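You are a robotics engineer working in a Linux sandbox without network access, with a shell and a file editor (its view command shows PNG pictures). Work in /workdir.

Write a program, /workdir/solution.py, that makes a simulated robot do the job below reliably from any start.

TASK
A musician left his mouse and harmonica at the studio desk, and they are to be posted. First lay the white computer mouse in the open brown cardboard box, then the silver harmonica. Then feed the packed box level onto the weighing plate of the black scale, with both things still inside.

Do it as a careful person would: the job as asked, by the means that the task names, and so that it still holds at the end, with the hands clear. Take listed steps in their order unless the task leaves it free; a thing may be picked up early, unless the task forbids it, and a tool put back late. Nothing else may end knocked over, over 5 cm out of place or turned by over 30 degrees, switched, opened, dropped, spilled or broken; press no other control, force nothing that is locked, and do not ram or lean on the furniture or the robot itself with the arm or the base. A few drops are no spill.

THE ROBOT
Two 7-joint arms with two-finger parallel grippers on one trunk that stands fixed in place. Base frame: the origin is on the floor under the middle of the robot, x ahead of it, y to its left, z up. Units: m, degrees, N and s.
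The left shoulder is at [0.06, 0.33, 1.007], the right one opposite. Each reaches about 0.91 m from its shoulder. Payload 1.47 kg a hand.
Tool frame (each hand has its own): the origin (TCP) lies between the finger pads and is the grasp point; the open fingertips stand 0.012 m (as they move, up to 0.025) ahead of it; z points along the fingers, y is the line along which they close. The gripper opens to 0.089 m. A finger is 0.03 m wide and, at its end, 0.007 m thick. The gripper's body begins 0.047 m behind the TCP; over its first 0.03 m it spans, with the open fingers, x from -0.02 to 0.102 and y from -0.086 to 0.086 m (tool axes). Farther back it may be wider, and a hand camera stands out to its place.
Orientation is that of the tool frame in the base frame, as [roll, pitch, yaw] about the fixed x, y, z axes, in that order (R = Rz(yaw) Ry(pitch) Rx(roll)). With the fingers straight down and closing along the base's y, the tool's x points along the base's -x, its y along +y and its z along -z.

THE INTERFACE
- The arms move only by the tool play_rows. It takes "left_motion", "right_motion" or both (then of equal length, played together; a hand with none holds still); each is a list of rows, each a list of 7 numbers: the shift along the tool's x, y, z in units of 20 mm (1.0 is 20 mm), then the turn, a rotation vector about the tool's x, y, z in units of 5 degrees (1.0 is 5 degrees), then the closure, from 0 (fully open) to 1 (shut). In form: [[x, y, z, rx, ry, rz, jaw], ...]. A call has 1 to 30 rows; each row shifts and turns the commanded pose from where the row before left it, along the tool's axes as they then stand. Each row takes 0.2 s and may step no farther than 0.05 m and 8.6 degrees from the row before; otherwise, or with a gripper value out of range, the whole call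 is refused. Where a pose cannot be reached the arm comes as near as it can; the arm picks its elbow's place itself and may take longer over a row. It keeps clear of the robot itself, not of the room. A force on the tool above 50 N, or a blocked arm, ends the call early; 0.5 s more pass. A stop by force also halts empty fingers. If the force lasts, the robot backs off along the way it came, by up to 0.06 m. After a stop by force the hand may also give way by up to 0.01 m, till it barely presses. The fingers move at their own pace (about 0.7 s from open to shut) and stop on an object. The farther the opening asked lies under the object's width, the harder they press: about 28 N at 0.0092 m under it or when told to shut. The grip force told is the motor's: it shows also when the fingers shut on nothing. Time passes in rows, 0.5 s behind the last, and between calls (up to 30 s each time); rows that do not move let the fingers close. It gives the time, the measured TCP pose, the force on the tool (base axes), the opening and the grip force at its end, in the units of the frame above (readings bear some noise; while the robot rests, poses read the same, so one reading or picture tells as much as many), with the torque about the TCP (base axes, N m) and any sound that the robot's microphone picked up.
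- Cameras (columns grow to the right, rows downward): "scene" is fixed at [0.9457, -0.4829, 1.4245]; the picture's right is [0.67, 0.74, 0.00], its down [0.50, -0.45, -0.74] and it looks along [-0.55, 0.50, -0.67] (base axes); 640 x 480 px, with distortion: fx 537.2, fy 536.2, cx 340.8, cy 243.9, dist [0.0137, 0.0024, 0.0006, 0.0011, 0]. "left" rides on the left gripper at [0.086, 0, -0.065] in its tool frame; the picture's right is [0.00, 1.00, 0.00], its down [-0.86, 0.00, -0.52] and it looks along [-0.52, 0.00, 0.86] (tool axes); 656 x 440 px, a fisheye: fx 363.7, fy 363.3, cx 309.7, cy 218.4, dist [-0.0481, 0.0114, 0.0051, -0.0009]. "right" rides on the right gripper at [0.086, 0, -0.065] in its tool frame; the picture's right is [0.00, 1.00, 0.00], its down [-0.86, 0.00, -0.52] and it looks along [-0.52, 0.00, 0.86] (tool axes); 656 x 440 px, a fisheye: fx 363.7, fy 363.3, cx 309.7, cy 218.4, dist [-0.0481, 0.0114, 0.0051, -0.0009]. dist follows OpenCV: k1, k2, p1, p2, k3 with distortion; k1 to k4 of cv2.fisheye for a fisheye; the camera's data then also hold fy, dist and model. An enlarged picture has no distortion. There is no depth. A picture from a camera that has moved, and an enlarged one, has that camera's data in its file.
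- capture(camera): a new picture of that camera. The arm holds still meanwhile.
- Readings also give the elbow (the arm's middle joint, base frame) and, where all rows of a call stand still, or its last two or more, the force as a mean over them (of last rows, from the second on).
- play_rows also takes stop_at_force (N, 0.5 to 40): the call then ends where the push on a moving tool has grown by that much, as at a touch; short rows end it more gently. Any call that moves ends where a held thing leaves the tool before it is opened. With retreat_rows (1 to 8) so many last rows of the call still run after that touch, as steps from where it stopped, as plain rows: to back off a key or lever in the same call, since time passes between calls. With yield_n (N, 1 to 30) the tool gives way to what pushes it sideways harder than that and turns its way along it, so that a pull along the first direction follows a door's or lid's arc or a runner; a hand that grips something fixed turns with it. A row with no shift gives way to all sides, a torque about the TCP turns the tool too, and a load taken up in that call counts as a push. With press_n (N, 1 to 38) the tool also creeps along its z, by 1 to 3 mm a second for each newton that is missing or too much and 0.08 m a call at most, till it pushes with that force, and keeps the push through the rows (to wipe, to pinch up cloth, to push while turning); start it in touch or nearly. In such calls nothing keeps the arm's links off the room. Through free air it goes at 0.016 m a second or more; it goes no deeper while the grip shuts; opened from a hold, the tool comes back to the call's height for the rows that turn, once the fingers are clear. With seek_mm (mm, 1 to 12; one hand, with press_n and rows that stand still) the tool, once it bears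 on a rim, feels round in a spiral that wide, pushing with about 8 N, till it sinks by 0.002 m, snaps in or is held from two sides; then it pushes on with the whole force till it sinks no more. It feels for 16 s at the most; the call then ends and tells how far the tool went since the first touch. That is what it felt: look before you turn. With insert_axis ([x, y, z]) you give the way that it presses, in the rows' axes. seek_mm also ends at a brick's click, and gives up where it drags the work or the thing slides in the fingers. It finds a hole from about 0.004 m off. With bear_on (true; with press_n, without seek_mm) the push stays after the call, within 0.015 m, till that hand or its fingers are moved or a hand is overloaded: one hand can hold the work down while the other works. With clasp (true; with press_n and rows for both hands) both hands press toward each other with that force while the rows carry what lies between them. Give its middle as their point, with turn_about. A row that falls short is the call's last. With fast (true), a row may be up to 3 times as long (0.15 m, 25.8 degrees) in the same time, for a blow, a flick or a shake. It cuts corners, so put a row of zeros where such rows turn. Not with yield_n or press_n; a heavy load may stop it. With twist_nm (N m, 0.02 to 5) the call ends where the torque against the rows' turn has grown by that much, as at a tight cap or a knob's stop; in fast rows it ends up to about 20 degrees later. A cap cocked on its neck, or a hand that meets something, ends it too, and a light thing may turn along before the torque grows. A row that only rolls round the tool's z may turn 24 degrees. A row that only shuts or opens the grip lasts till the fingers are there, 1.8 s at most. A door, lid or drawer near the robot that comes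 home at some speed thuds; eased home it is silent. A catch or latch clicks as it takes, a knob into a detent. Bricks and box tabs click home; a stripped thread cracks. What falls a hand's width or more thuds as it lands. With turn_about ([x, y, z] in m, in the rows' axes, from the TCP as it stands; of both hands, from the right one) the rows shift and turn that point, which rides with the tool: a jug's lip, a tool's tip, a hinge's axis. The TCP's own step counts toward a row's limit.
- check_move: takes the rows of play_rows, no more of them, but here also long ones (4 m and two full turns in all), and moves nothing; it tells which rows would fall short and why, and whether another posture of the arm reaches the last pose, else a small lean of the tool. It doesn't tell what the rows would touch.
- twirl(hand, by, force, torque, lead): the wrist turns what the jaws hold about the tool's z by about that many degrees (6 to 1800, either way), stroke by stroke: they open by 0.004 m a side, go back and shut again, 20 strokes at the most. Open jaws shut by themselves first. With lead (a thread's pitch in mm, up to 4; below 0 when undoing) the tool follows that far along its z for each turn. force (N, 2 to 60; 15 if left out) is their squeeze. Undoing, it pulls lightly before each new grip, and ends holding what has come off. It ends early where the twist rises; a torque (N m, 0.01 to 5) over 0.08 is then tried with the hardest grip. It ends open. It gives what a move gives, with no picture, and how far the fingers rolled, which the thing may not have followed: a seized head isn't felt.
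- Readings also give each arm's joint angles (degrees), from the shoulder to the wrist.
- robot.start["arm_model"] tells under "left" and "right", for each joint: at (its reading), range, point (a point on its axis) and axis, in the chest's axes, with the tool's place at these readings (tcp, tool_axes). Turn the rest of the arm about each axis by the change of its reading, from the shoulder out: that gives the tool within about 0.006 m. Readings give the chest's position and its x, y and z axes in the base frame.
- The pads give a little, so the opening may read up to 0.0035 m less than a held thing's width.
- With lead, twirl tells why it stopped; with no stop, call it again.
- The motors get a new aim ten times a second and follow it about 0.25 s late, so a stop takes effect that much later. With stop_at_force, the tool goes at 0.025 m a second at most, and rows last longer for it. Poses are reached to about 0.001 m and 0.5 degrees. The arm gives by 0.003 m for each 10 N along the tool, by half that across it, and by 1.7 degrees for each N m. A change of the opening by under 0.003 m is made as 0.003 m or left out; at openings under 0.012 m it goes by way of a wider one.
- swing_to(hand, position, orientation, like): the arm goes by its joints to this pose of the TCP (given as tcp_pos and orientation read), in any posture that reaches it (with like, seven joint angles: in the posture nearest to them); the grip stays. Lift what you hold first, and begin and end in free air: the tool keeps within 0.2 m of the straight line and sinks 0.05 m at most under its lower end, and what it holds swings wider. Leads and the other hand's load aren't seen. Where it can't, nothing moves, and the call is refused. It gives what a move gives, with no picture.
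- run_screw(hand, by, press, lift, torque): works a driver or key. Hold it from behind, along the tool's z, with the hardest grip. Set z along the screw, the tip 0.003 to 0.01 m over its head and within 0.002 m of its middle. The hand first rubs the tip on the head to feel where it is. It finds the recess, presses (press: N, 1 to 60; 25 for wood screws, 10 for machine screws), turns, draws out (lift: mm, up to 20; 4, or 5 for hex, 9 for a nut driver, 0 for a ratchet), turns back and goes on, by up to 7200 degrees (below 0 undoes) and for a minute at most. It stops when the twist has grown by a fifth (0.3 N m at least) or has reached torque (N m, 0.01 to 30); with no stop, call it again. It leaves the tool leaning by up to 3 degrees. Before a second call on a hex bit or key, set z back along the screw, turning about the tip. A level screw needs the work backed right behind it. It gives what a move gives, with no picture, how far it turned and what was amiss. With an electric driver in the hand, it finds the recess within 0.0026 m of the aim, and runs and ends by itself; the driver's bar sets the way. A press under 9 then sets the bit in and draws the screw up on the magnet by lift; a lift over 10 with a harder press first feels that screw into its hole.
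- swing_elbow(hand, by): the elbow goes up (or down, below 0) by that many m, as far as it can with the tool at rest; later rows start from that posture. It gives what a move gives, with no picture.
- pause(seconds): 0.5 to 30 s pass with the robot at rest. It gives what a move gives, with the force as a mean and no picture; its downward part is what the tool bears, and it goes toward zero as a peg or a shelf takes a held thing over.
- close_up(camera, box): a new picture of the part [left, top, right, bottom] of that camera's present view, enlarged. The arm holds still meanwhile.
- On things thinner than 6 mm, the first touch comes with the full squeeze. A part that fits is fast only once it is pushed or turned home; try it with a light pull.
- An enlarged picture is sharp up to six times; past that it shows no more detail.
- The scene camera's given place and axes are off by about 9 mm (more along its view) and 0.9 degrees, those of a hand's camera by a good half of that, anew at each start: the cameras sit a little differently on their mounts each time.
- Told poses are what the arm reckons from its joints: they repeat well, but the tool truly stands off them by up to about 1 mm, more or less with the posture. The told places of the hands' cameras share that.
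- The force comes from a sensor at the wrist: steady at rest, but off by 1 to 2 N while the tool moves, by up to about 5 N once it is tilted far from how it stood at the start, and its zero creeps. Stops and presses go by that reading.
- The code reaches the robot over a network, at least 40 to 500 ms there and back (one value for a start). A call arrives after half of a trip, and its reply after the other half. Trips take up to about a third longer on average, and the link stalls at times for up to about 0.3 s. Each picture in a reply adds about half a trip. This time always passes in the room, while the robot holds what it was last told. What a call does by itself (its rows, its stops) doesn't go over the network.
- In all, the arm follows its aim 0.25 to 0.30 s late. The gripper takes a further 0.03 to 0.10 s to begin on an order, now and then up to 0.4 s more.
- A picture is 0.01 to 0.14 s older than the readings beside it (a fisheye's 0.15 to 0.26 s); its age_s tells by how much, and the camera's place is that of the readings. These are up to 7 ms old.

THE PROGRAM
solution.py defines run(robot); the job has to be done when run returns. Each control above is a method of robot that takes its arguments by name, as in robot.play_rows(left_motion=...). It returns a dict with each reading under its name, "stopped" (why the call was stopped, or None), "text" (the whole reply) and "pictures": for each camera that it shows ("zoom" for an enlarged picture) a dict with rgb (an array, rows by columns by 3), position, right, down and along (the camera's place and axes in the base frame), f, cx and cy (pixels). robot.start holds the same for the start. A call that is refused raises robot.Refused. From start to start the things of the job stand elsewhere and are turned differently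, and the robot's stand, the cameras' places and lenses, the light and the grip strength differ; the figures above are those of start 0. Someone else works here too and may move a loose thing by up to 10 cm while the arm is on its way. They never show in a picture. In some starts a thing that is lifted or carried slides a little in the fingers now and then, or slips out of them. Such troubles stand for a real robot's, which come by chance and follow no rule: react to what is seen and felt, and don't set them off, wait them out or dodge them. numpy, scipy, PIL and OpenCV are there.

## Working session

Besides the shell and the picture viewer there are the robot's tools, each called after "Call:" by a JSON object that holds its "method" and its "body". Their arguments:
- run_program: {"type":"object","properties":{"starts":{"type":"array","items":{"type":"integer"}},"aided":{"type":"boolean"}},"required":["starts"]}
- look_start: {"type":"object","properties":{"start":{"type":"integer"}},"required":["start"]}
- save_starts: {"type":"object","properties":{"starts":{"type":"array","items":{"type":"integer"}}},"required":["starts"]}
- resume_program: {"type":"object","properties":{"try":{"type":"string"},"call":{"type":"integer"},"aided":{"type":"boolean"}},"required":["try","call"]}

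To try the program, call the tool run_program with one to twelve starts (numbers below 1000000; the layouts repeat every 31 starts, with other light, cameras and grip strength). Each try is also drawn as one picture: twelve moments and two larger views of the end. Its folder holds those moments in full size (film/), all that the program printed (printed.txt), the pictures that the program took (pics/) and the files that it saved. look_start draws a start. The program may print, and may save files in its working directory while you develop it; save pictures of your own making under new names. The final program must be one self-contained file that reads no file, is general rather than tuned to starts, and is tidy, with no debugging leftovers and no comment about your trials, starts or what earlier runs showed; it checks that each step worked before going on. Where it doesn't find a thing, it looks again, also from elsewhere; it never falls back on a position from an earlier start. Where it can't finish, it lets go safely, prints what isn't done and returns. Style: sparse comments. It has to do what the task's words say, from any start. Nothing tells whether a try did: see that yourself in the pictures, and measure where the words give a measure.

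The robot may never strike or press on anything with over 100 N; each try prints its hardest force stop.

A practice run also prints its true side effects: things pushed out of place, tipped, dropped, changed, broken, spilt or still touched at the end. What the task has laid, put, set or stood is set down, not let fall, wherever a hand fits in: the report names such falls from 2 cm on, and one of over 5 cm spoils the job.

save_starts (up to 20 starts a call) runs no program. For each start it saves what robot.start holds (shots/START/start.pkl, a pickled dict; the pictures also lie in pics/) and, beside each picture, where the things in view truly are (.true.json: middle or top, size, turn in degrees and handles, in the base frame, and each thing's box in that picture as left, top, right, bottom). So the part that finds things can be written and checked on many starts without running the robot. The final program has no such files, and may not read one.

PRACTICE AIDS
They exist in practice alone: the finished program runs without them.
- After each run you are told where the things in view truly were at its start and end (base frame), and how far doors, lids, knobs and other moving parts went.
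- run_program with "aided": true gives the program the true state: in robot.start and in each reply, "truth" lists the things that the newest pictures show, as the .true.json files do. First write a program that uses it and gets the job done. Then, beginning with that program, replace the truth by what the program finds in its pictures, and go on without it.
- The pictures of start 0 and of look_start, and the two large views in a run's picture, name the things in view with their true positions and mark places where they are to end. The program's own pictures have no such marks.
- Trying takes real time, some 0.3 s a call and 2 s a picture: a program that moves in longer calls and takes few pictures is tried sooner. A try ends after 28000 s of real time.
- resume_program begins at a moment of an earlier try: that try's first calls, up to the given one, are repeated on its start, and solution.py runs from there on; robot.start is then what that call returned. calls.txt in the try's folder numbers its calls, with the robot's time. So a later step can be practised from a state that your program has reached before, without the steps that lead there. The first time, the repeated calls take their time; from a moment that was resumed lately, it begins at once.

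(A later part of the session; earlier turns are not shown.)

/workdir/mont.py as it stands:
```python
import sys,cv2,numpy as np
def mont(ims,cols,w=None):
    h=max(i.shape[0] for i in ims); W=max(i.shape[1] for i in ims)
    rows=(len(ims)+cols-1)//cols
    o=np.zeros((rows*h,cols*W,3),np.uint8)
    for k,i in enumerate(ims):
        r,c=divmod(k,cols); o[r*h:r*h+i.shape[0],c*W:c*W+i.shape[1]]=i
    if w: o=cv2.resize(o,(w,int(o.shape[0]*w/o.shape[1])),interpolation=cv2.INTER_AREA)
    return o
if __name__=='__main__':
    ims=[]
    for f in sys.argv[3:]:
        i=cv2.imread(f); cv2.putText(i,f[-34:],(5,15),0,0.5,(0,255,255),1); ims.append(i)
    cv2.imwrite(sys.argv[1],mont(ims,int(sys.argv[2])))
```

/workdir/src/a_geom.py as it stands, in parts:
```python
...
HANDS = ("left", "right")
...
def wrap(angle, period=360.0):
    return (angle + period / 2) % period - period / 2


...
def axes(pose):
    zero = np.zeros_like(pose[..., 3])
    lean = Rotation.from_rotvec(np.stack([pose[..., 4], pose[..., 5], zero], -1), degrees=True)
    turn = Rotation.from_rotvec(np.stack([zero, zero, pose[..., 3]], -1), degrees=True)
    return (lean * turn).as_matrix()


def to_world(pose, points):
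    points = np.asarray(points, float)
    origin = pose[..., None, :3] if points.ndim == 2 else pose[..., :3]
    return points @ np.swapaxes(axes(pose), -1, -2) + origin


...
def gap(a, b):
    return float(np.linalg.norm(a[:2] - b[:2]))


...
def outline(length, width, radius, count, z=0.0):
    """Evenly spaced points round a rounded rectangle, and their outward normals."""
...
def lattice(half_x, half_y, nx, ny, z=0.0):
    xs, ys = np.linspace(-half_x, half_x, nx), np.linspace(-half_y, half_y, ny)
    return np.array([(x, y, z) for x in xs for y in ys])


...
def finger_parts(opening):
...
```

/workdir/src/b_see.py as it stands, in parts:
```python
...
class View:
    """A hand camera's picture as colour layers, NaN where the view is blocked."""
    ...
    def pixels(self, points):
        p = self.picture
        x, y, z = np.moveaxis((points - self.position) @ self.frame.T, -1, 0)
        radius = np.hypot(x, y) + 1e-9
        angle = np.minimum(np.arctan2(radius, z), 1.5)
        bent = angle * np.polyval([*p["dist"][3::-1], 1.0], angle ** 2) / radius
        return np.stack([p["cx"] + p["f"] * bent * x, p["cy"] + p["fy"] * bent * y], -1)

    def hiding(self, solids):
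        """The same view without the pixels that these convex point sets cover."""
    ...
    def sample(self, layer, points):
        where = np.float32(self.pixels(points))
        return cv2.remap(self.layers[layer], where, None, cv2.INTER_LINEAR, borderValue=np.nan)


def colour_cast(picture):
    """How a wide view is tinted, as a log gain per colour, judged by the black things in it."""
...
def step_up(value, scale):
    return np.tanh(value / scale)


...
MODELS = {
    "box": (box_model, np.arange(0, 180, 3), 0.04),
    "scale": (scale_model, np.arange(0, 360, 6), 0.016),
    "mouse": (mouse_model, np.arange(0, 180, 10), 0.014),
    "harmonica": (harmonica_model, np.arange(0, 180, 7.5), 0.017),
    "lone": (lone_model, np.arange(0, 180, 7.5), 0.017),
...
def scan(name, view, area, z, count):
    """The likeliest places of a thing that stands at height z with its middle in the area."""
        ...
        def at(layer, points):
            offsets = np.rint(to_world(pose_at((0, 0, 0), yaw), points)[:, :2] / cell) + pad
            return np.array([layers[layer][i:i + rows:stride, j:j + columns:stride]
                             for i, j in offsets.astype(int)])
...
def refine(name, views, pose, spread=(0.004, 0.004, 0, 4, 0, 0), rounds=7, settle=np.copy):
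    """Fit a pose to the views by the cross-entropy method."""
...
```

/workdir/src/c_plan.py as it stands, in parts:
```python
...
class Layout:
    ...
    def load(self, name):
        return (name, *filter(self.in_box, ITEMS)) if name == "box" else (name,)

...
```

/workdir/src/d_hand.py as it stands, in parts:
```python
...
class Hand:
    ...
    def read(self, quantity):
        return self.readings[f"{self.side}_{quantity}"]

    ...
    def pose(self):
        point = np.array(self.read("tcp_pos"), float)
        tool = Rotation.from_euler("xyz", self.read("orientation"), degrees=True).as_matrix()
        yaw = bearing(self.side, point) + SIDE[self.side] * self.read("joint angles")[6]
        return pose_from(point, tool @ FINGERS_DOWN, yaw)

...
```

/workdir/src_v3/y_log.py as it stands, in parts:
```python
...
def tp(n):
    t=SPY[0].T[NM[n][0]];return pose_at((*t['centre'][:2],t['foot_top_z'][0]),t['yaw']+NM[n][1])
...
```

```bash
cd /workdir && cat sh2.py | head -20; python3 sh2.py harmonica 018_start80:17,18,21,23
```

```text
exec(open('data.py').read())
# sh2.py name run:look,look ... -> crops round the true place of a thing
name=sys.argv[1];ims=[]
for a in sys.argv[2:]:
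    r,ks=a.split(':')
    for k in ks.split(','):
        d=pickle.load(open('runs/%s/look%03d.pkl'%(r,int(k)),'rb'));d['pic']['rgb']=cv2.imdecode(d['pic'].pop('png'),1)
        v=view(d);t=d['truth'][NM[name][0]];c=v.pixels(np.array(t['centre']))
        s=0.085*363/np.linalg.norm(v.position-t['centre'])
        M=np.array([[150/s,0,150-c[0]*150/s],[0,150/s,150-c[1]*150/s]])
        im=cv2.warpAffine(d['pic']['rgb'][...,::-1].copy(),M,(300,300),flags=cv2.INTER_CUBIC)
        cv2.putText(im,'%s:%s %s tilt%d'%(r[-2:],k,d['side'][0],t['tilt']),(5,15),0,0.5,(0,255,255),1);ims.append(im)
cv2.imwrite('v/a.png',mont(ims,5))
```

View /workdir/v/a.png

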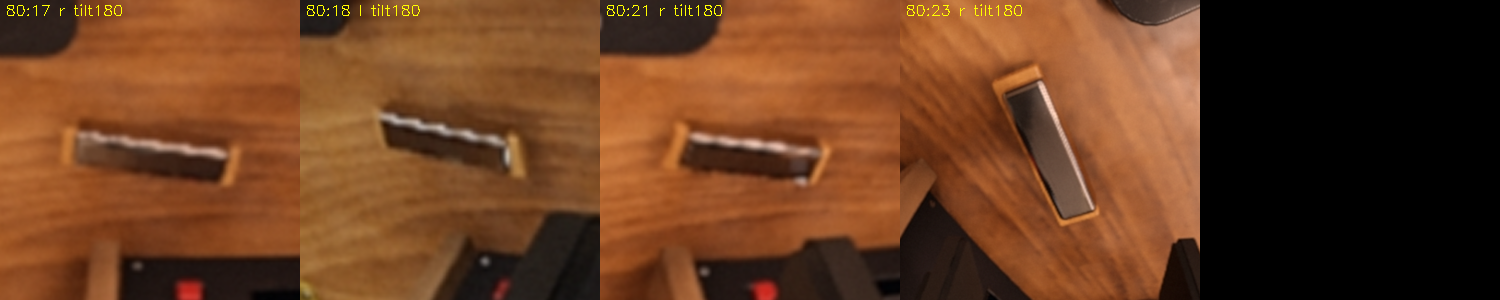

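```bash
cd /workdir && cat > t38.py <<'E'
exec(open('data.py').read())
out=[]
for r in sorted(glob.glob('runs/0[01]*_start*')):
    C={h:[] for h in HANDS};ds=[pickle.load(open(f,'rb')) for f in sorted(glob.glob(r+'/look*.pkl'))]
    if not any(d.get('truth',{}).get('harmonica',{}).get('tilt',0)>170 for d in ds): continue
    o=[]
    for k,d in enumerate(ds):
        t=d['truth'].get('harmonica',{});fl=t.get('tilt',0)>170 and d['tags'][0] in('look_from','confirm') and t['centre'][2]<.795
        if not(fl or k<10): continue
        d['pic']['rgb']=cv2.imdecode(d['pic'].pop('png'),1)
        if d['pose'][2]>1.08: C[d['side']].append(colour_cast(d['pic']))
        if not fl: continue
        d['cast']=np.median(C[d['side']],0);v=View(d['pic'],axes(d['pose'])@d['mount'],d['cast']).hiding([to_world(d['pose'],p) for p in finger_parts(d['width'])])
        p=tp(d['truth'],'harmonica');q=refine('harmonica',[v],p)
        if q.seen>.9 and gap(p,d['pose'])<.35: o.append('%d%s:%.2f'%(k,d['tags'][0][0],q.quality));d['r']=r;d['k']=k;out.append(d)
    print(r[5:],' '.join(o))
pickle.dump(out,open('flip.pkl','wb'))
E
python3 t38.py
```

```text
012_start35 24l:0.43 26c:0.45 28l:0.39 29c:0.56 30l:0.47 32c:0.63 34l:0.54 35c:0.68 38l:0.93 39l:0.49 40c:0.94 42l:0.61 44l:0.68 46l:0.95 47c:0.28 50l:0.54
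013_start6 20l:0.87 22l:0.67 23l:0.46 24l:0.90
015_start38 21l:0.73 22l:0.20 23l:0.76 24l:0.71 25l:0.79 27c:0.77 28l:0.21 29l:0.72 30l:0.69 31c:0.79 32l:0.24 33l:0.67 34c:0.82 37l:0.57 38l:0.94 39c:0.79 41l:0.74 43l:0.65 46l:0.76 48c:0.87 51l:0.50
015_start40 25l:0.89 26l:0.49 27c:0.93 30l:0.51 31l:0.88 32c:0.94 43l:0.32 44l:0.51 46l:0.67
018_start80 17l:0.51 19l:0.14 20l:0.08 21l:0.40 23c:0.75 24l:0.53 26l:0.14 27c:0.76 30l:0.81 31l:0.61 32c:0.88 35l:0.37 37l:0.40 39l:0.68
```

```bash
cd /workdir && cat > t39.py <<'E'
exec(open('data.py').read())
np.set_printoptions(suppress=True,precision=2,linewidth=150)
def flipped_model(at, fine):
    edge, out = outline(0.076, 0.023, 0.002, 40 if fine else 18, 0.016)
    tests = [(1.0, step_up(0.6 - at("comb", lattice(0.03, 0.005, 5, 2, 0.018)), 0.25))]
    span = (0.004, 0.007) if fine else (0.006,)
    for d in span:
        rise = step_up(at("comb", edge + d * out) - at("comb", edge - d * out) - 0.2, 0.3)
        tests += [(1.0 / len(span), rise), (1.0 / len(span), np.minimum(rise, np.roll(rise, len(rise) // 2, 0)))]
    comb, cover = (at("comb", lattice(x, 0.004, 2, 2, 0.016)) for x in (0.0415, 0.032))
    return tests + [(1.5, step_up((comb - cover).min(0, keepdims=True) - 0.3, 0.3))]
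if 'flipped' not in MODELS: MODELS['flipped']=(flipped_model,np.arange(0,180,7.5),0.017)
D=pickle.load(open('flip.pkl','rb'));A=[];ims=[]
for d in D:
    v=View(d['pic'],axes(d['pose'])@d['mount'],d['cast']).hiding([to_world(d['pose'],p) for p in finger_parts(d['width'])])
    p=tp(d['truth'],'harmonica');a=refine('harmonica',[v],p);b=refine('flipped',[v],p)
    fs=[refine('flipped',[v],x) for x in scan('flipped',v,np.repeat(p[:2],2)+(-.13,.13,-.13,.13),p[2],3) if gap(x,p)>.025]
    f=max(fs,key=lambda x:x.quality)
    A.append([a.quality,b.quality,max(a.quality,b.quality),f.quality,gap(b.pose,p)*1000,abs(wrap(b.pose[3]-p[3],180))])
    if A[-1][2]<.6 or f.quality>.6:
        c=v.pixels(p[:3] if A[-1][2]<.6 else f.pose[:3]);s=0.07*363/np.linalg.norm(v.position-p[:3]);M=np.array([[80/s,0,80-c[0]*80/s],[0,80/s,80-c[1]*80/s]])
        im=cv2.warpAffine(d['pic']['rgb'][...,::-1].copy(),M,(160,160),flags=cv2.INTER_CUBIC);cv2.putText(im,'%s:%d %.2f f%.2f'%(d['r'][-2:],d['k'],A[-1][2],f.quality),(2,12),0,0.4,(0,255,255),1);ims.append(im)
print(len(A),'plain flipped max false err yaw');print(np.percentile(A,[0,10,25,50,75,90,100],axis=0))
if ims: cv2.imwrite('v/a.png',mont(ims[:24],8))
E
python3 t39.py
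```

```text
64 plain flipped max false err yaw
[[ 0.08 -0.34  0.22  0.03  0.04  0.01]
 [ 0.29  0.08  0.49  0.28  1.08  0.14]
 [ 0.48  0.37  0.6   0.49  1.86  0.34]
 [ 0.67  0.53  0.76  0.57  2.81  1.11]
 [ 0.79  0.73  0.88  0.67  4.02  2.02]
 [ 0.89  0.92  0.94  0.81  6.96  2.6 ]
 [ 0.95  0.99  0.99  0.98  9.86  5.37]]
```

View /workdir/v/a.png

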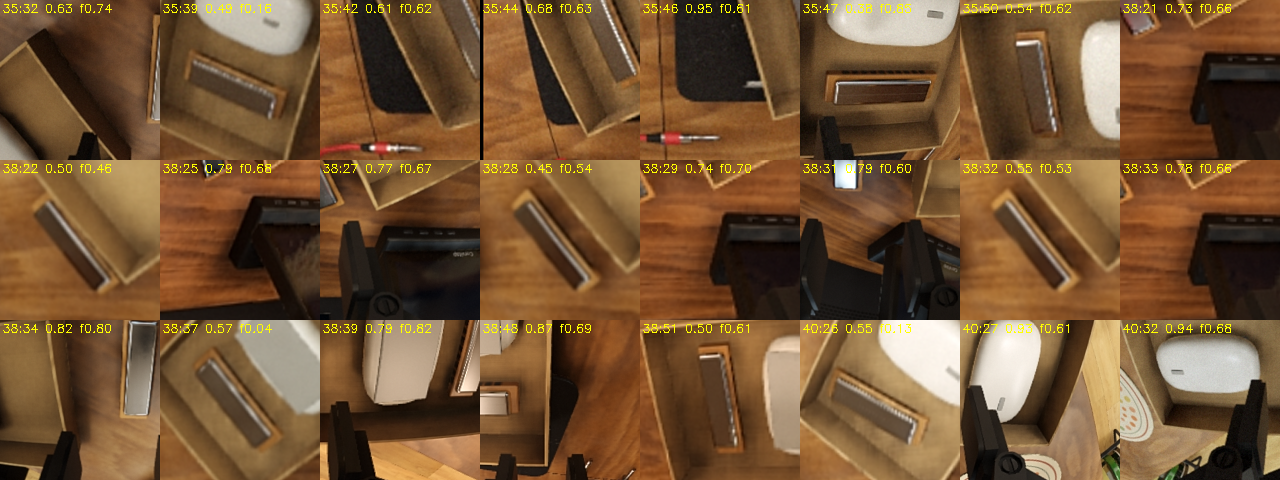

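```bash
cd /workdir && cat > t40.py <<'E'
exec(open('data.py').read())
np.set_printoptions(suppress=True,precision=2,linewidth=170)
D=pickle.load(open('flip.pkl','rb'));P=[]
def flipped_model(at, fine):
    edge, out = outline(0.076, 0.023, 0.002, 40, 0.016)
    rise = step_up(at("comb", edge + .004 * out) - at("comb", edge - .004 * out) - 0.2, 0.3)
    comb, cover = (at("comb", lattice(x, 0.004, 2, 2, 0.014)) for x in (0.0415, 0.032))
    return [(1,rise),(1, step_up(comb - cover - 0.3, 0.8))]
MODELS['flipped']=(flipped_model,np.arange(0,180,7.5),0.017)
for d in D:
    v=View(d['pic'],axes(d['pose'])@d['mount'],d['cast']).hiding([to_world(d['pose'],p) for p in finger_parts(d['width'])])
    p=tp(d['truth'],'harmonica');a=refine('harmonica',[v],p)
    if a.quality>.62: continue
    p=refine('flipped',[v],p).pose;row=[]
    for L in ('light','warm','hue'):
        f=lambda pts:v.sample(L,to_world(p,pts)[None])[0]
        row.append([f(lattice(.025,.004,5,2,.018)).mean(),*np.sort(f(lattice(.0415,.004,2,3,.014)).reshape(2,3).mean(1)),*np.sort(f(lattice(.052,.004,2,3,.01)).reshape(2,3).mean(1)),*np.sort(f(lattice(.025,.021,5,2,.008)).reshape(5,2).mean(0))])
    P.append(row)
P=np.array(P);print(len(P),'mid | ends lo hi | beyond lo hi | sides lo hi')
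for i,L in enumerate(('light','warm','hue')): print(L);print(np.nanpercentile(P[:,i],[5,50,95],axis=0))
E
python3 t40.py
```

```text
29 mid | ends lo hi | beyond lo hi | sides lo hi
light
[[-1.15 -1.1  -0.22 -0.55 -0.32 -0.69 -0.44]
 [-0.6  -0.54  0.03 -0.2  -0.05 -0.37 -0.18]
 [-0.41 -0.25  0.2  -0.05  0.13 -0.12  0.03]]
warm
[[0.13 0.17 0.72 0.67 0.78 0.63 0.66]
 [0.57 0.49 0.95 0.83 1.03 0.84 0.96]
 [0.86 0.92 1.15 1.12 1.2  1.08 1.12]]
hue
[[ 0.01 -0.01  0.05 -0.02  0.04 -0.01  0.01]
 [ 0.09  0.04  0.1   0.04  0.09  0.1   0.13]
 [ 0.21  0.08  0.18  0.08  0.21  0.18  0.19]]
```

```bash
cd /workdir && ls && cat build.sh && wc -l src/*.py
```

```text
base.py
build.sh
cam.py
data.py
e1.py
e2.py
e3.py
e4.py
e5.py
e6.py
e7.py
ed.py
flip.pkl
gm.py
lg.py
mont.py
o0.pkl
o0.txt
o0_wb.pkl
o1.pkl
o1.txt
o1_wb.pkl
o2.txt
o3.txt
o6.txt
pics
res.py
runs
sets.py
sh.py
sh2.py
shots
solution.py
src
src_v1
src_v2
src_v3
start0
summ.py
sweep.py
t1.py
t10.py
t11.py
t12.py
t13.py
t14.py
t15.py
t16.py
t17.py
t2.py
t20.py
t21.py
t22.py
t23.py
t24.py
t25.py
t26.py
t27.py
t28.py
t29.py
t3.py
t30.py
t31.py
t32.py
t33.py
t34.py
t35.py
t36.py
t37.py
t38.py
t39.py
t4.py
t40.py
t5.py
t6.py
t7.py
t8.py
t9.py
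v
cd /workdir
cat src/a_geom.py src/b_see.py src/c_plan.py src/c2_find.py src/d_hand.py src/e_job.py "$@" > solution.py && python3 -c "import solution" && wc -l solution.py
  179 src/a_geom.py
  305 src/b_see.py
  130 src/c2_find.py
  378 src/c_plan.py
  119 src/d_hand.py
  301 src/e_job.py
   28 src/x_edge.py
   16 src/x_post.py
   21 src/x_rim.py
   25 src/x_rimdata.py
   45 src/y_log.py
   20 src/z_aided.py
 1567 total
```

```bash
cd /workdir && cat src/a_geom.py src/b_see.py
```

```text
"""Pack the mouse and the harmonica into the box, then set the box on the scale.

A pose is [x, y, z, yaw, lean_x, lean_y] in metres and degrees: a turn about the vertical,
then a lean (a level rotation vector). A thing's origin is the middle of its underside and
its x runs along its length. A hand's yaw points to its camera and is not wrapped.
"""
from collections import Counter
from contextlib import suppress
from copy import copy
from dataclasses import dataclass
from itertools import product
from operator import itemgetter

import cv2
import numpy as np
from scipy.spatial.transform import Rotation

DESK = 0.76
DESK_DEPTH = 0.36
SHELF_OVERHANG = 0.08
HANDS = ("left", "right")
SIDE = {"left": 1, "right": -1}
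FULL_OPEN = 0.089
LAMP_TINT = (0.115, 0.0, -0.095)
FINGERS_DOWN = np.diag([1.0, -1.0, -1.0])

# Length, width, height and corner radius.
SIZE = {
    "mouse": (0.103, 0.059, 0.026, 0.022),
    "harmonica": (0.088, 0.025, 0.018, 0.002),
    "box": (0.19, 0.15, 0.04, 0.0),
    "scale": (0.22, 0.17, 0.018, 0.018),
}
ITEMS = ("mouse", "harmonica")
CARD = 0.003
# In the scale's frame, whose x points away from its display.
PLATE = (0.018, 0.0, 0.018)
DISPLAY = (-0.083, 0.0, 0.018)
TARE_BUTTON = (-0.086, -0.055, 0.0)


class Setback(Exception):
    """A step did not work out; the job goes on from a fresh look."""


def wrap(angle, period=360.0):
    return (angle + period / 2) % period - period / 2


def unit(vectors):
    return vectors / np.linalg.norm(vectors, axis=-1, keepdims=True)


def pose_at(point, yaw=0.0, lean=(0.0, 0.0)):
    return np.array([*point, yaw, *lean], float)


def shifted(pose, by):
    return pose + np.r_[by, 0.0, 0.0, 0.0]


def axes(pose):
    zero = np.zeros_like(pose[..., 3])
    lean = Rotation.from_rotvec(np.stack([pose[..., 4], pose[..., 5], zero], -1), degrees=True)
    turn = Rotation.from_rotvec(np.stack([zero, zero, pose[..., 3]], -1), degrees=True)
    return (lean * turn).as_matrix()


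def to_world(pose, points):
    points = np.asarray(points, float)
    origin = pose[..., None, :3] if points.ndim == 2 else pose[..., :3]
    return points @ np.swapaxes(axes(pose), -1, -2) + origin


def to_local(pose, points):
    return (points - pose[:3]) @ axes(pose)


def pose_from(point, matrix, near_yaw):
    up = matrix[:, 2]
    hinge = np.array([-up[1], up[0], 0.0])
    sine = np.linalg.norm(hinge)
    lean = hinge * np.degrees(np.arctan2(sine, up[2])) / max(sine, 1e-12)
    ahead = Rotation.from_rotvec(-lean, degrees=True).apply(matrix[:, 0])
    yaw = np.degrees(np.arctan2(ahead[1], ahead[0]))
    return pose_at(point, near_yaw + wrap(yaw - near_yaw), lean[:2])


def compose(frame, local):
    return pose_from(to_world(frame, local[:3]), axes(frame) @ axes(local), frame[3] + local[3])


def relative(frame, pose):
    return pose_from(to_local(frame, pose[:3]), axes(frame).T @ axes(pose), pose[3] - frame[3])


def inverse(pose):
    return relative(pose, np.zeros(6))


def gap(a, b):
    return float(np.linalg.norm(a[:2] - b[:2]))


def offset(a, b):
    """About how far a thing's outline moves between two poses; half turns don't count."""
    return gap(a, b) + abs(wrap(a[3] - b[3], 180)) / 900


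def tilt(pose):
    return float(np.hypot(pose[4], pose[5]))


def outline(length, width, radius, count, z=0.0):
    """Evenly spaced points round a rounded rectangle, and their outward normals."""
    turn = np.radians(np.add.outer([0, 90, 180, 270], np.linspace(0, 90, 7)))
    signs = np.array([[1, 1], [-1, 1], [-1, -1], [1, -1]])
    centres = signs * [length / 2 - radius, width / 2 - radius]
    normals = np.stack([np.cos(turn), np.sin(turn)], -1)
    path = np.dstack([centres[:, None] + radius * normals, normals]).reshape(-1, 4)
    path = np.vstack([path, path[:1]])
    run = np.r_[0, np.cumsum(np.linalg.norm(np.diff(path[:, :2], axis=0), axis=1) + 1e-9)]
    stops = (np.arange(count) + 0.5) / count * run[-1]
    x, y, nx, ny = (np.interp(stops, run, column) for column in path.T)
    return np.c_[x, y, np.full(count, z)], np.c_[nx, ny, np.zeros(count)]


def lattice(half_x, half_y, nx, ny, z=0.0):
    xs, ys = np.linspace(-half_x, half_x, nx), np.linspace(-half_y, half_y, ny)
    return np.array([(x, y, z) for x in xs for y in ys])


def body_points(name):
    length, width, height, radius = SIZE[name]
    count = int((length + width) / 0.003)
    rings = [outline(length, width, radius, count, z)[0] for z in (0.0, height)]
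    return np.vstack(rings + [lattice(length / 3, width / 3, 7, 5)])


def tip_ahead(opening):
    """How far the fingertips stand ahead of the TCP; they advance as the jaws close."""
    return np.sqrt(0.055 ** 2 - (opening / 2 - 0.009) ** 2) - 0.030


def loft(sections, step):
    """Surface points of a solid given by its sections (z, x0, x1, y0, y1)."""
    points = []
    for a, b in zip(np.array(sections[:-1]), np.array(sections[1:])):
        for z, x0, x1, y0, y1 in np.linspace(a, b, int(np.abs(a - b).max() / step) + 2):
            xs = np.linspace(x0, x1, int((x1 - x0) / step) + 2)
            ys = np.linspace(y0, y1, int((y1 - y0) / step) + 2)
            points += [*product(xs, (y0, y1), [z]), *product((x0, x1), ys[1:-1], [z])]
    return np.array(points) @ FINGERS_DOWN


def finger_parts(opening):
    t, y = tip_ahead(opening), opening / 2
    pad = [(t, -0.016, 0.016, y, y + 0.007), (t - 0.024, -0.016, 0.016, y, y + 0.01),
           (t - 0.04, -0.016, 0.016, y, y + 0.02)]
    link = [(t - 0.036, -0.012, 0.012, y, y + 0.02),
            (t - 0.06, -0.009, 0.009, y + 0.01, y + 0.042),
            (t - 0.07, -0.009, 0.009, y + 0.01, y + 0.042), (-0.095, -0.009, 0.009, 0.03, 0.05)]
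    parts = [loft(pad, 0.006), loft(link, 0.01)]
    return parts + [part * [1, -1, 1] for part in parts]


PALM = loft([(-0.047, -0.02, 0.02, -0.045, 0.045), (-0.09, -0.03, 0.03, -0.054, 0.054),
             (-0.16, -0.041, 0.041, -0.056, 0.056), (-0.27, -0.04, 0.04, -0.04, 0.04)], 0.02)
BACK_BLOCK = loft([(-0.075, -0.063, -0.03, -0.018, 0.018),
                   (-0.125, -0.063, -0.03, -0.018, 0.018)], 0.015)
CAMERA_MOUNT = loft([(-0.054, 0.092, 0.098, -0.015, 0.015), (-0.075, 0.072, 0.113, -0.015, 0.015),
                     (-0.095, 0.065, 0.1, -0.015, 0.015), (-0.13, 0.035, 0.05, -0.008, 0.008)],
                    0.015)


def hand_points(opening, held_width):
    """Surface points of the open hand, and of its pads where they will close to."""
    pads = finger_parts(held_width)[::2]
    return np.vstack([*finger_parts(opening), *pads, PALM, BACK_BLOCK, CAMERA_MOUNT])


# ---------------------------------------------------------------- seeing

class View:
    """A hand camera's picture as colour layers, NaN where the view is blocked."""

    def __init__(self, picture, mount_shift=0.0, cast=0.0):
        self.picture = picture
        self.position = np.asarray(picture["position"], float) + mount_shift
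        self.frame = np.array([picture[k] for k in ("right", "down", "along")], float)
        smooth = cv2.GaussianBlur(np.asarray(picture["rgb"], np.float32), (0, 0), 0.8)
        red, green, blue = cv2.split(np.log(smooth + 8) - np.float32(cast))
        warm = red - blue
        wood = (warm > 0.45) & (red > 4.2)
        light = red - (np.median(red[wood]) if wood.any() else 5.0)
        self.layers = {
            "light": light,
            "warm": warm,
            "hue": red - 1.55 * green + 0.55 * blue,
            "rim": 2 * green - red,
            "dull": np.max([warm, -2 * warm - 0.3, np.minimum(-1.5 * light - 0.8, 0.75)], 0
                           ).clip(None, 1.0),
            "comb": light + warm,
        }

    def pixels(self, points):
        p = self.picture
        x, y, z = np.moveaxis((points - self.position) @ self.frame.T, -1, 0)
        radius = np.hypot(x, y) + 1e-9
        angle = np.minimum(np.arctan2(radius, z), 1.5)
        bent = angle * np.polyval([*p["dist"][3::-1], 1.0], angle ** 2) / radius
        return np.stack([p["cx"] + p["f"] * bent * x, p["cy"] + p["fy"] * bent * y], -1)

    def hiding(self, solids):
        """The same view without the pixels that these convex point sets cover."""
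        mask = np.zeros(self.layers["light"].shape, np.uint8)
        for points in solids:
            cv2.fillConvexPoly(mask, cv2.convexHull(np.int32(self.pixels(points))), 1)
        hidden = cv2.dilate(mask, np.ones((9, 9), np.uint8)) > 0
        other = copy(self)
        other.layers = {k: np.where(hidden, np.float32("nan"), v) for k, v in self.layers.items()}
        return other

    def aligned(self, name, pose):
        """The same view, shifted so that it agrees with the others on where this thing is."""
        other, sighting = copy(self), refine(name, [self], pose)
        if sighting.quality > 0.45:
            other.position = self.position + pose[:3] - sighting.pose[:3]
        return other

    def sample(self, layer, points):
        where = np.float32(self.pixels(points))
        return cv2.remap(self.layers[layer], where, None, cv2.INTER_LINEAR, borderValue=np.nan)


def colour_cast(picture):
    """How a wide view is tinted, as a log gain per colour, judged by the black things in it."""
    layers = View(picture).layers
    black = (np.abs(layers["light"] + 1.15) < 0.45) & (np.abs(layers["warm"] - 0.15) < 0.45)
    if black.mean() < 0.03:
        return np.zeros(3)
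    logs = np.log(np.asarray(picture["rgb"])[black] + 8.0)
    return 0.7 * (np.median(logs - logs[:, 1:2], 0) - LAMP_TINT)


def step_up(value, scale):
    return np.tanh(value / scale)


# Each model lists its tests as (weight, votes); votes run from -1 to 1, one row per probe.

def box_model(at, fine):
    rim, out = outline(0.187, 0.147, 0.0, 96 if fine else 32, SIZE["box"][2])
    top = at("rim", rim)
    inner, outer = (step_up(top - at("rim", rim + d * out), 0.12) for d in (-0.005, 0.005))
    inside = at("hue", rim - 0.012 * out)
    return [(1.0, inner), (1.0, outer), (1.0, np.minimum(inner, outer)),
            (0.7, step_up(at("hue", rim + 0.03 * out) - inside, 0.04)),
            (0.5, step_up(at("warm", rim) - 0.3, 0.1))]


def scale_model(at, fine):
    edge, out = outline(*SIZE["scale"][:2], SIZE["scale"][3], 64 if fine else 24, 0.016)
    within = at("light", edge - 0.005 * out)
    display = lattice(0.008, 0.025, 2, 4) + DISPLAY
    return [(2.0, step_up(at("light", edge + 0.005 * out) - within - 0.15, 0.7)),
            (1.0, step_up(-0.6 - at("light", edge - 0.012 * out), 0.2)),
            (1.0, step_up(0.4 - at("dull", display), 0.15))]


def pale_thing(at, edge, out, middle, span, contrast):
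    tests = [(1.0, step_up(0.42 - at("dull", middle), 0.12)),
             (0.5, step_up(0.12 - np.abs(at("hue", middle)), 0.05))]
    for d in span:
        outer, inner = edge + d * out, edge - d * out
        rise = step_up(np.maximum(at("dull", outer) - at("dull", inner) - 0.03,
                                  0.5 * (at("light", inner) - at("light", outer)) - 0.1), contrast)
        opposite = np.roll(rise, len(rise) // 2, 0)
        tests += [(1.2 / len(span), rise), (1.2 / len(span), np.minimum(rise, opposite))]
    return tests


def mouse_model(at, fine):
    edge, out = outline(0.102, 0.058, 0.022, 48 if fine else 20, 0.012)
    middle = lattice(0.035, 0.015, 4, 3, 0.02)
    tests = pale_thing(at, edge, out, middle, (0.003, 0.007) if fine else (0.007,), 0.12)
    return tests + [(0.5, step_up(at("light", middle) + 0.25, 0.2))]


def harmonica_model(at, fine):
    edge, out = outline(0.076, 0.022, 0.002, 40 if fine else 18, 0.016)
    middle = lattice(0.03, 0.006, 5, 2, 0.018)
    tests = pale_thing(at, edge, out, middle, (0.003, 0.006) if fine else (0.006,), 0.25)
    comb, cover = (at("dull", lattice(x, 0.004, 2, 2, 0.016)) for x in (0.043, 0.032))
    return tests + [(1.0, step_up((comb - cover).min(0, keepdims=True) - 0.1, 0.2))]


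def lone_model(at, fine):
    """The harmonica with nothing pale beside it, which tells it from a row of keys."""
    silver, *sides = (at("dull", lattice(0.03, 0, 6, 1, z) + (0, y, 0)).mean(0, keepdims=True)
                      for y, z in ((0, 0.018), (0.028, 0.005), (-0.028, 0.005)))
    return harmonica_model(at, fine) + [(1.0, step_up(np.minimum(*sides) - silver - 0.15, 0.15))]


def upturned_model(at, fine):
    """The harmonica on a long edge: the rims of its covers, with the wooden comb at both ends."""
    def rows(layer, length, count, ys, z=0.024):
        return np.array([at(layer, lattice(length, 0, count, 1, z) + (0, y, 0)) for y in ys])

    count = 8 if fine else 4
    rims = rows("dull", 0.033, count, (-0.007, 0.007))
    beside = rows("dull", 0.033, count, (-0.014, 0.014))
    around = rows("dull", 0.033, count, (-0.028, 0.028))
    silver = rims.min(0)
    beyond = rows("dull", 0.046, 2, (-0.007, 0, 0.007)).min(0)
    comb = rows("comb", 0.0405, 2, (0,))[0]
    return [(1.5, step_up(around.min(0) - silver - 0.08, 0.15)),
            (0.5, step_up(beside.max(0) - silver - 0.08, 0.15)),
            (0.5, step_up(around - rims + 0.05, 0.15).mean(0)),
            (1.5, step_up((beyond - silver[[0, -1]]).min(0, keepdims=True) - 0.05, 0.15)),
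            (1.0, step_up(comb - rows("comb", 0.034, 2, (0,))[0], 0.2)),
            (1.0, step_up(comb - rows("comb", 0.0405, 2, (-0.008, 0.008)).max(0), 0.15)),
            (0.5, step_up(comb - rows("comb", 0.049, 2, (0,))[0], 0.15))]


def fingertips_model(at, fine):
    inner, outer = np.array([(0.014, 0.0445, -0.0115), (0.014, 0.0525, -0.0115)])
    tests = []
    for a, b, out in ((inner, outer, (0, 0, -1)), (inner, inner - (0.026, 0, 0), (0, -0.7, -0.7)),
                      (outer, outer + (0, 0, 0.018), (0, 1, 0))):
        edge = np.linspace(a, b, 8)[1:-1]
        for d in (0.0007, 0.002, 0.004):
            off, on = (np.vstack([side, side * (1, -1, 1)])
                       for side in (edge + d * np.array(out), edge - d * np.array(out)))
            tests.append((1.0, step_up(at("light", off) - at("light", on), 0.9)))
    return tests


# The model, the yaws to scan and the height at which its outline lies.
MODELS = {
    "box": (box_model, np.arange(0, 180, 3), 0.04),
    "scale": (scale_model, np.arange(0, 360, 6), 0.016),
    "mouse": (mouse_model, np.arange(0, 180, 10), 0.014),
    "harmonica": (harmonica_model, np.arange(0, 180, 7.5), 0.017),
    "lone": (lone_model, np.arange(0, 180, 7.5), 0.017),
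    "upturned": (upturned_model, np.arange(0, 180, 4), 0.024),
    "fingertips": (fingertips_model, (), 0.0),
}


def tally(tests):
    """The weighted mean vote, with unseen probes counting nothing, and the share seen."""
    total = sum(weight for weight, _ in tests)
    score = sum(weight * np.nansum(votes, 0) / len(votes) for weight, votes in tests)
    seen = sum(weight * np.isfinite(votes).mean(0) for weight, votes in tests)
    return score / total, seen / total


def desk_map(area, cell, z):
    xs, ys = np.arange(*area[:2], cell), np.arange(*area[2:], cell)
    return np.stack(np.broadcast_arrays(xs[:, None], ys, z), -1)


def scan(name, view, area, z, count):
    """The likeliest places of a thing that stands at height z with its middle in the area."""
    model, yaws, height = MODELS[name]
    cell = 0.003
    pad = int((0.16 if name in ("box", "scale") else 0.08) / cell)
    grid = desk_map(np.add(area, pad * cell * np.array([-1, 1, -1, 1])), cell, z + height)
    layers = {k: view.sample(k, grid) for k in view.layers}
    stride = 2 if name == "scale" else 1
    places = grid[pad:-pad:stride, pad:-pad:stride]
    rows, columns = np.subtract(grid.shape[:2], 2 * pad)
    scores = []
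    for yaw in yaws:
        def at(layer, points):
            offsets = np.rint(to_world(pose_at((0, 0, 0), yaw), points)[:, :2] / cell) + pad
            return np.array([layers[layer][i:i + rows:stride, j:j + columns:stride]
                             for i, j in offsets.astype(int)])
        scores.append(tally(model(at, False))[0])
    best, turn = np.max(scores, 0), np.argmax(scores, 0)
    found = []
    for _ in range(count):
        peak = np.unravel_index(best.argmax(), best.shape)
        found.append(pose_at((*places[peak][:2], z), yaws[turn[peak]]))
        best[np.linalg.norm(places - places[peak], axis=-1) < 0.025] = -1
    return found


def rate(name, view, poses):
    """How well each pose explains the view, and how much of the thing it shows."""
    frames, origins = np.swapaxes(axes(poses), 1, 2), poses[:, None, :3]
    if name == "mouse":
        # Its outline is that of a rounded body: the slice through its middle that faces the eye.
        half = np.divide(SIZE[name][:3], 2)
        middles = origins + half[2] * frames[:, 2:]
        eye = unit(np.sum(frames * (view.position - middles), -1) / half)
        across = unit(np.cross(eye, (1, 0, 0)))
        frames = np.stack([np.cross(across, eye), across, eye], 1) * half / half[:, None] @ frames
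        origins = middles - half[2] * frames[:, 2:]
    return np.array(tally(MODELS[name][0](
        lambda layer, points: view.sample(layer, points @ frames + origins).T, True)))


@dataclass
class Sighting:
    pose: np.ndarray
    score: float
    seen: float

    @property
    def quality(self):
        return self.score / max(self.seen, 0.45)


def propped(poses):
    """Leaning poses of the box, each with its lowest corner on the desk."""
    poses = poses.copy()
    poses[:, 2] = DESK + np.abs(axes(poses)[:, 2, :2]) @ SIZE["box"][:2] / 2
    return poses


def refine(name, views, pose, spread=(0.004, 0.004, 0, 4, 0, 0), rounds=7, settle=np.copy):
    """Fit a pose to the views by the cross-entropy method."""
    def rating(poses):
        return np.mean([rate(name, view, poses) for view in views], 0)

    noise = np.random.default_rng(0).standard_normal((rounds, 120, 6))
    shape = np.diag(np.array(spread, float))
    for draws in noise:
        poses = settle(pose + np.vstack([draws, -draws]) @ shape)
        score, seen = rating(poses)
        elite = poses[np.argsort(-score / np.maximum(seen, 0.3))[:24]]
        values, vectors = np.linalg.eigh(0.7 * np.cov((elite - pose).T) + 0.15 * shape.T @ shape)
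        pose, shape = elite.mean(0), (vectors * np.sqrt(values.clip(0))).T
    return Sighting(pose, *rating(pose[None])[:, 0])


def mount_offset(picture, hand_pose):
    """How far the camera truly sits from its told place, from where the open fingertips show."""
    tips = refine("fingertips", [View(picture)], hand_pose, (0.006, 0.006, 0.006, 0, 0, 0), 9)
    return -to_local(hand_pose, tips.pose[:3]) if tips.quality > 0.55 else None


def find_back(views):
    """The x of the equipment along the desk's back: the longest line from wood to black."""
    grid = desk_map((0.4, 1.1, -0.7, 0.8), 0.002, DESK)
    edges = []
    for view in views:
        light, warm = view.sample("light", grid), view.sample("warm", grid)
        wood, black = (light > -0.7) & (warm > 0.5), light < -0.9
        edges.append(np.nan_to_num(light[:-4] - light[4:]).clip(0, 1.5) * wood[:-4] * black[4:])
    run = np.cumsum(cv2.blur(np.max(edges, 0), (1, 7)), axis=1) * 0.002
    # The best 0.26 m of each line is left out, as one loose thing may account for it.
    length = run[:, -1] - (run[:, 130:] - run[:, :-130]).max(1)
    return grid[2 + length.argmax(), 0, 0], length.max()


def black_map(views, area, cell, z):
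    """A grid over the area, and where on it every view shows black."""
    grid = desk_map(area, cell, z)
    light, warm = (np.array([view.sample(k, grid) for view in views]) for k in ("light", "warm"))
    pale = (light > -0.2) | ((light > -0.9) & (warm > 0.5))
    return grid, ~pale.any(0) & np.isfinite(light).any(0)


def find_back_end(views, back):
    """The y at which the equipment along the back ends on the right, with its shelf."""
    grid, black = black_map(views, (back + 0.01, back + 0.04, -0.7, 0.7), 0.004, DESK)
    step = np.correlate(black.mean(0), np.repeat((-1.0, 1.0), 35), "valid")
    return grid[0, 35 + step.argmax(), 1] - SHELF_OVERHANG


def find_clutter(views, back, known):
    """Footprints (x0, x1, y0, y1) of the large black things that stand before the desk's back."""
    cell = 0.004
    grid, black = black_map(views, (back - 0.34, back - 0.05, -0.7, 0.7), cell, DESK + 0.015)
    for name, pose in known.items():
        local = np.abs(to_local(pose, grid)[..., :2])
        black &= (local > np.divide(SIZE[name][:2], 2) + 0.012).any(-1)
    black = cv2.morphologyEx(np.uint8(black), cv2.MORPH_OPEN, np.ones((7, 7), np.uint8))
    return [(grid[top, 0, 0], back, grid[0, left, 1], grid[0, left + wide - 1, 1])
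            for left, top, wide, _, area in cv2.connectedComponentsWithStats(black)[2][1:]
            if area * cell ** 2 > 0.003]
```

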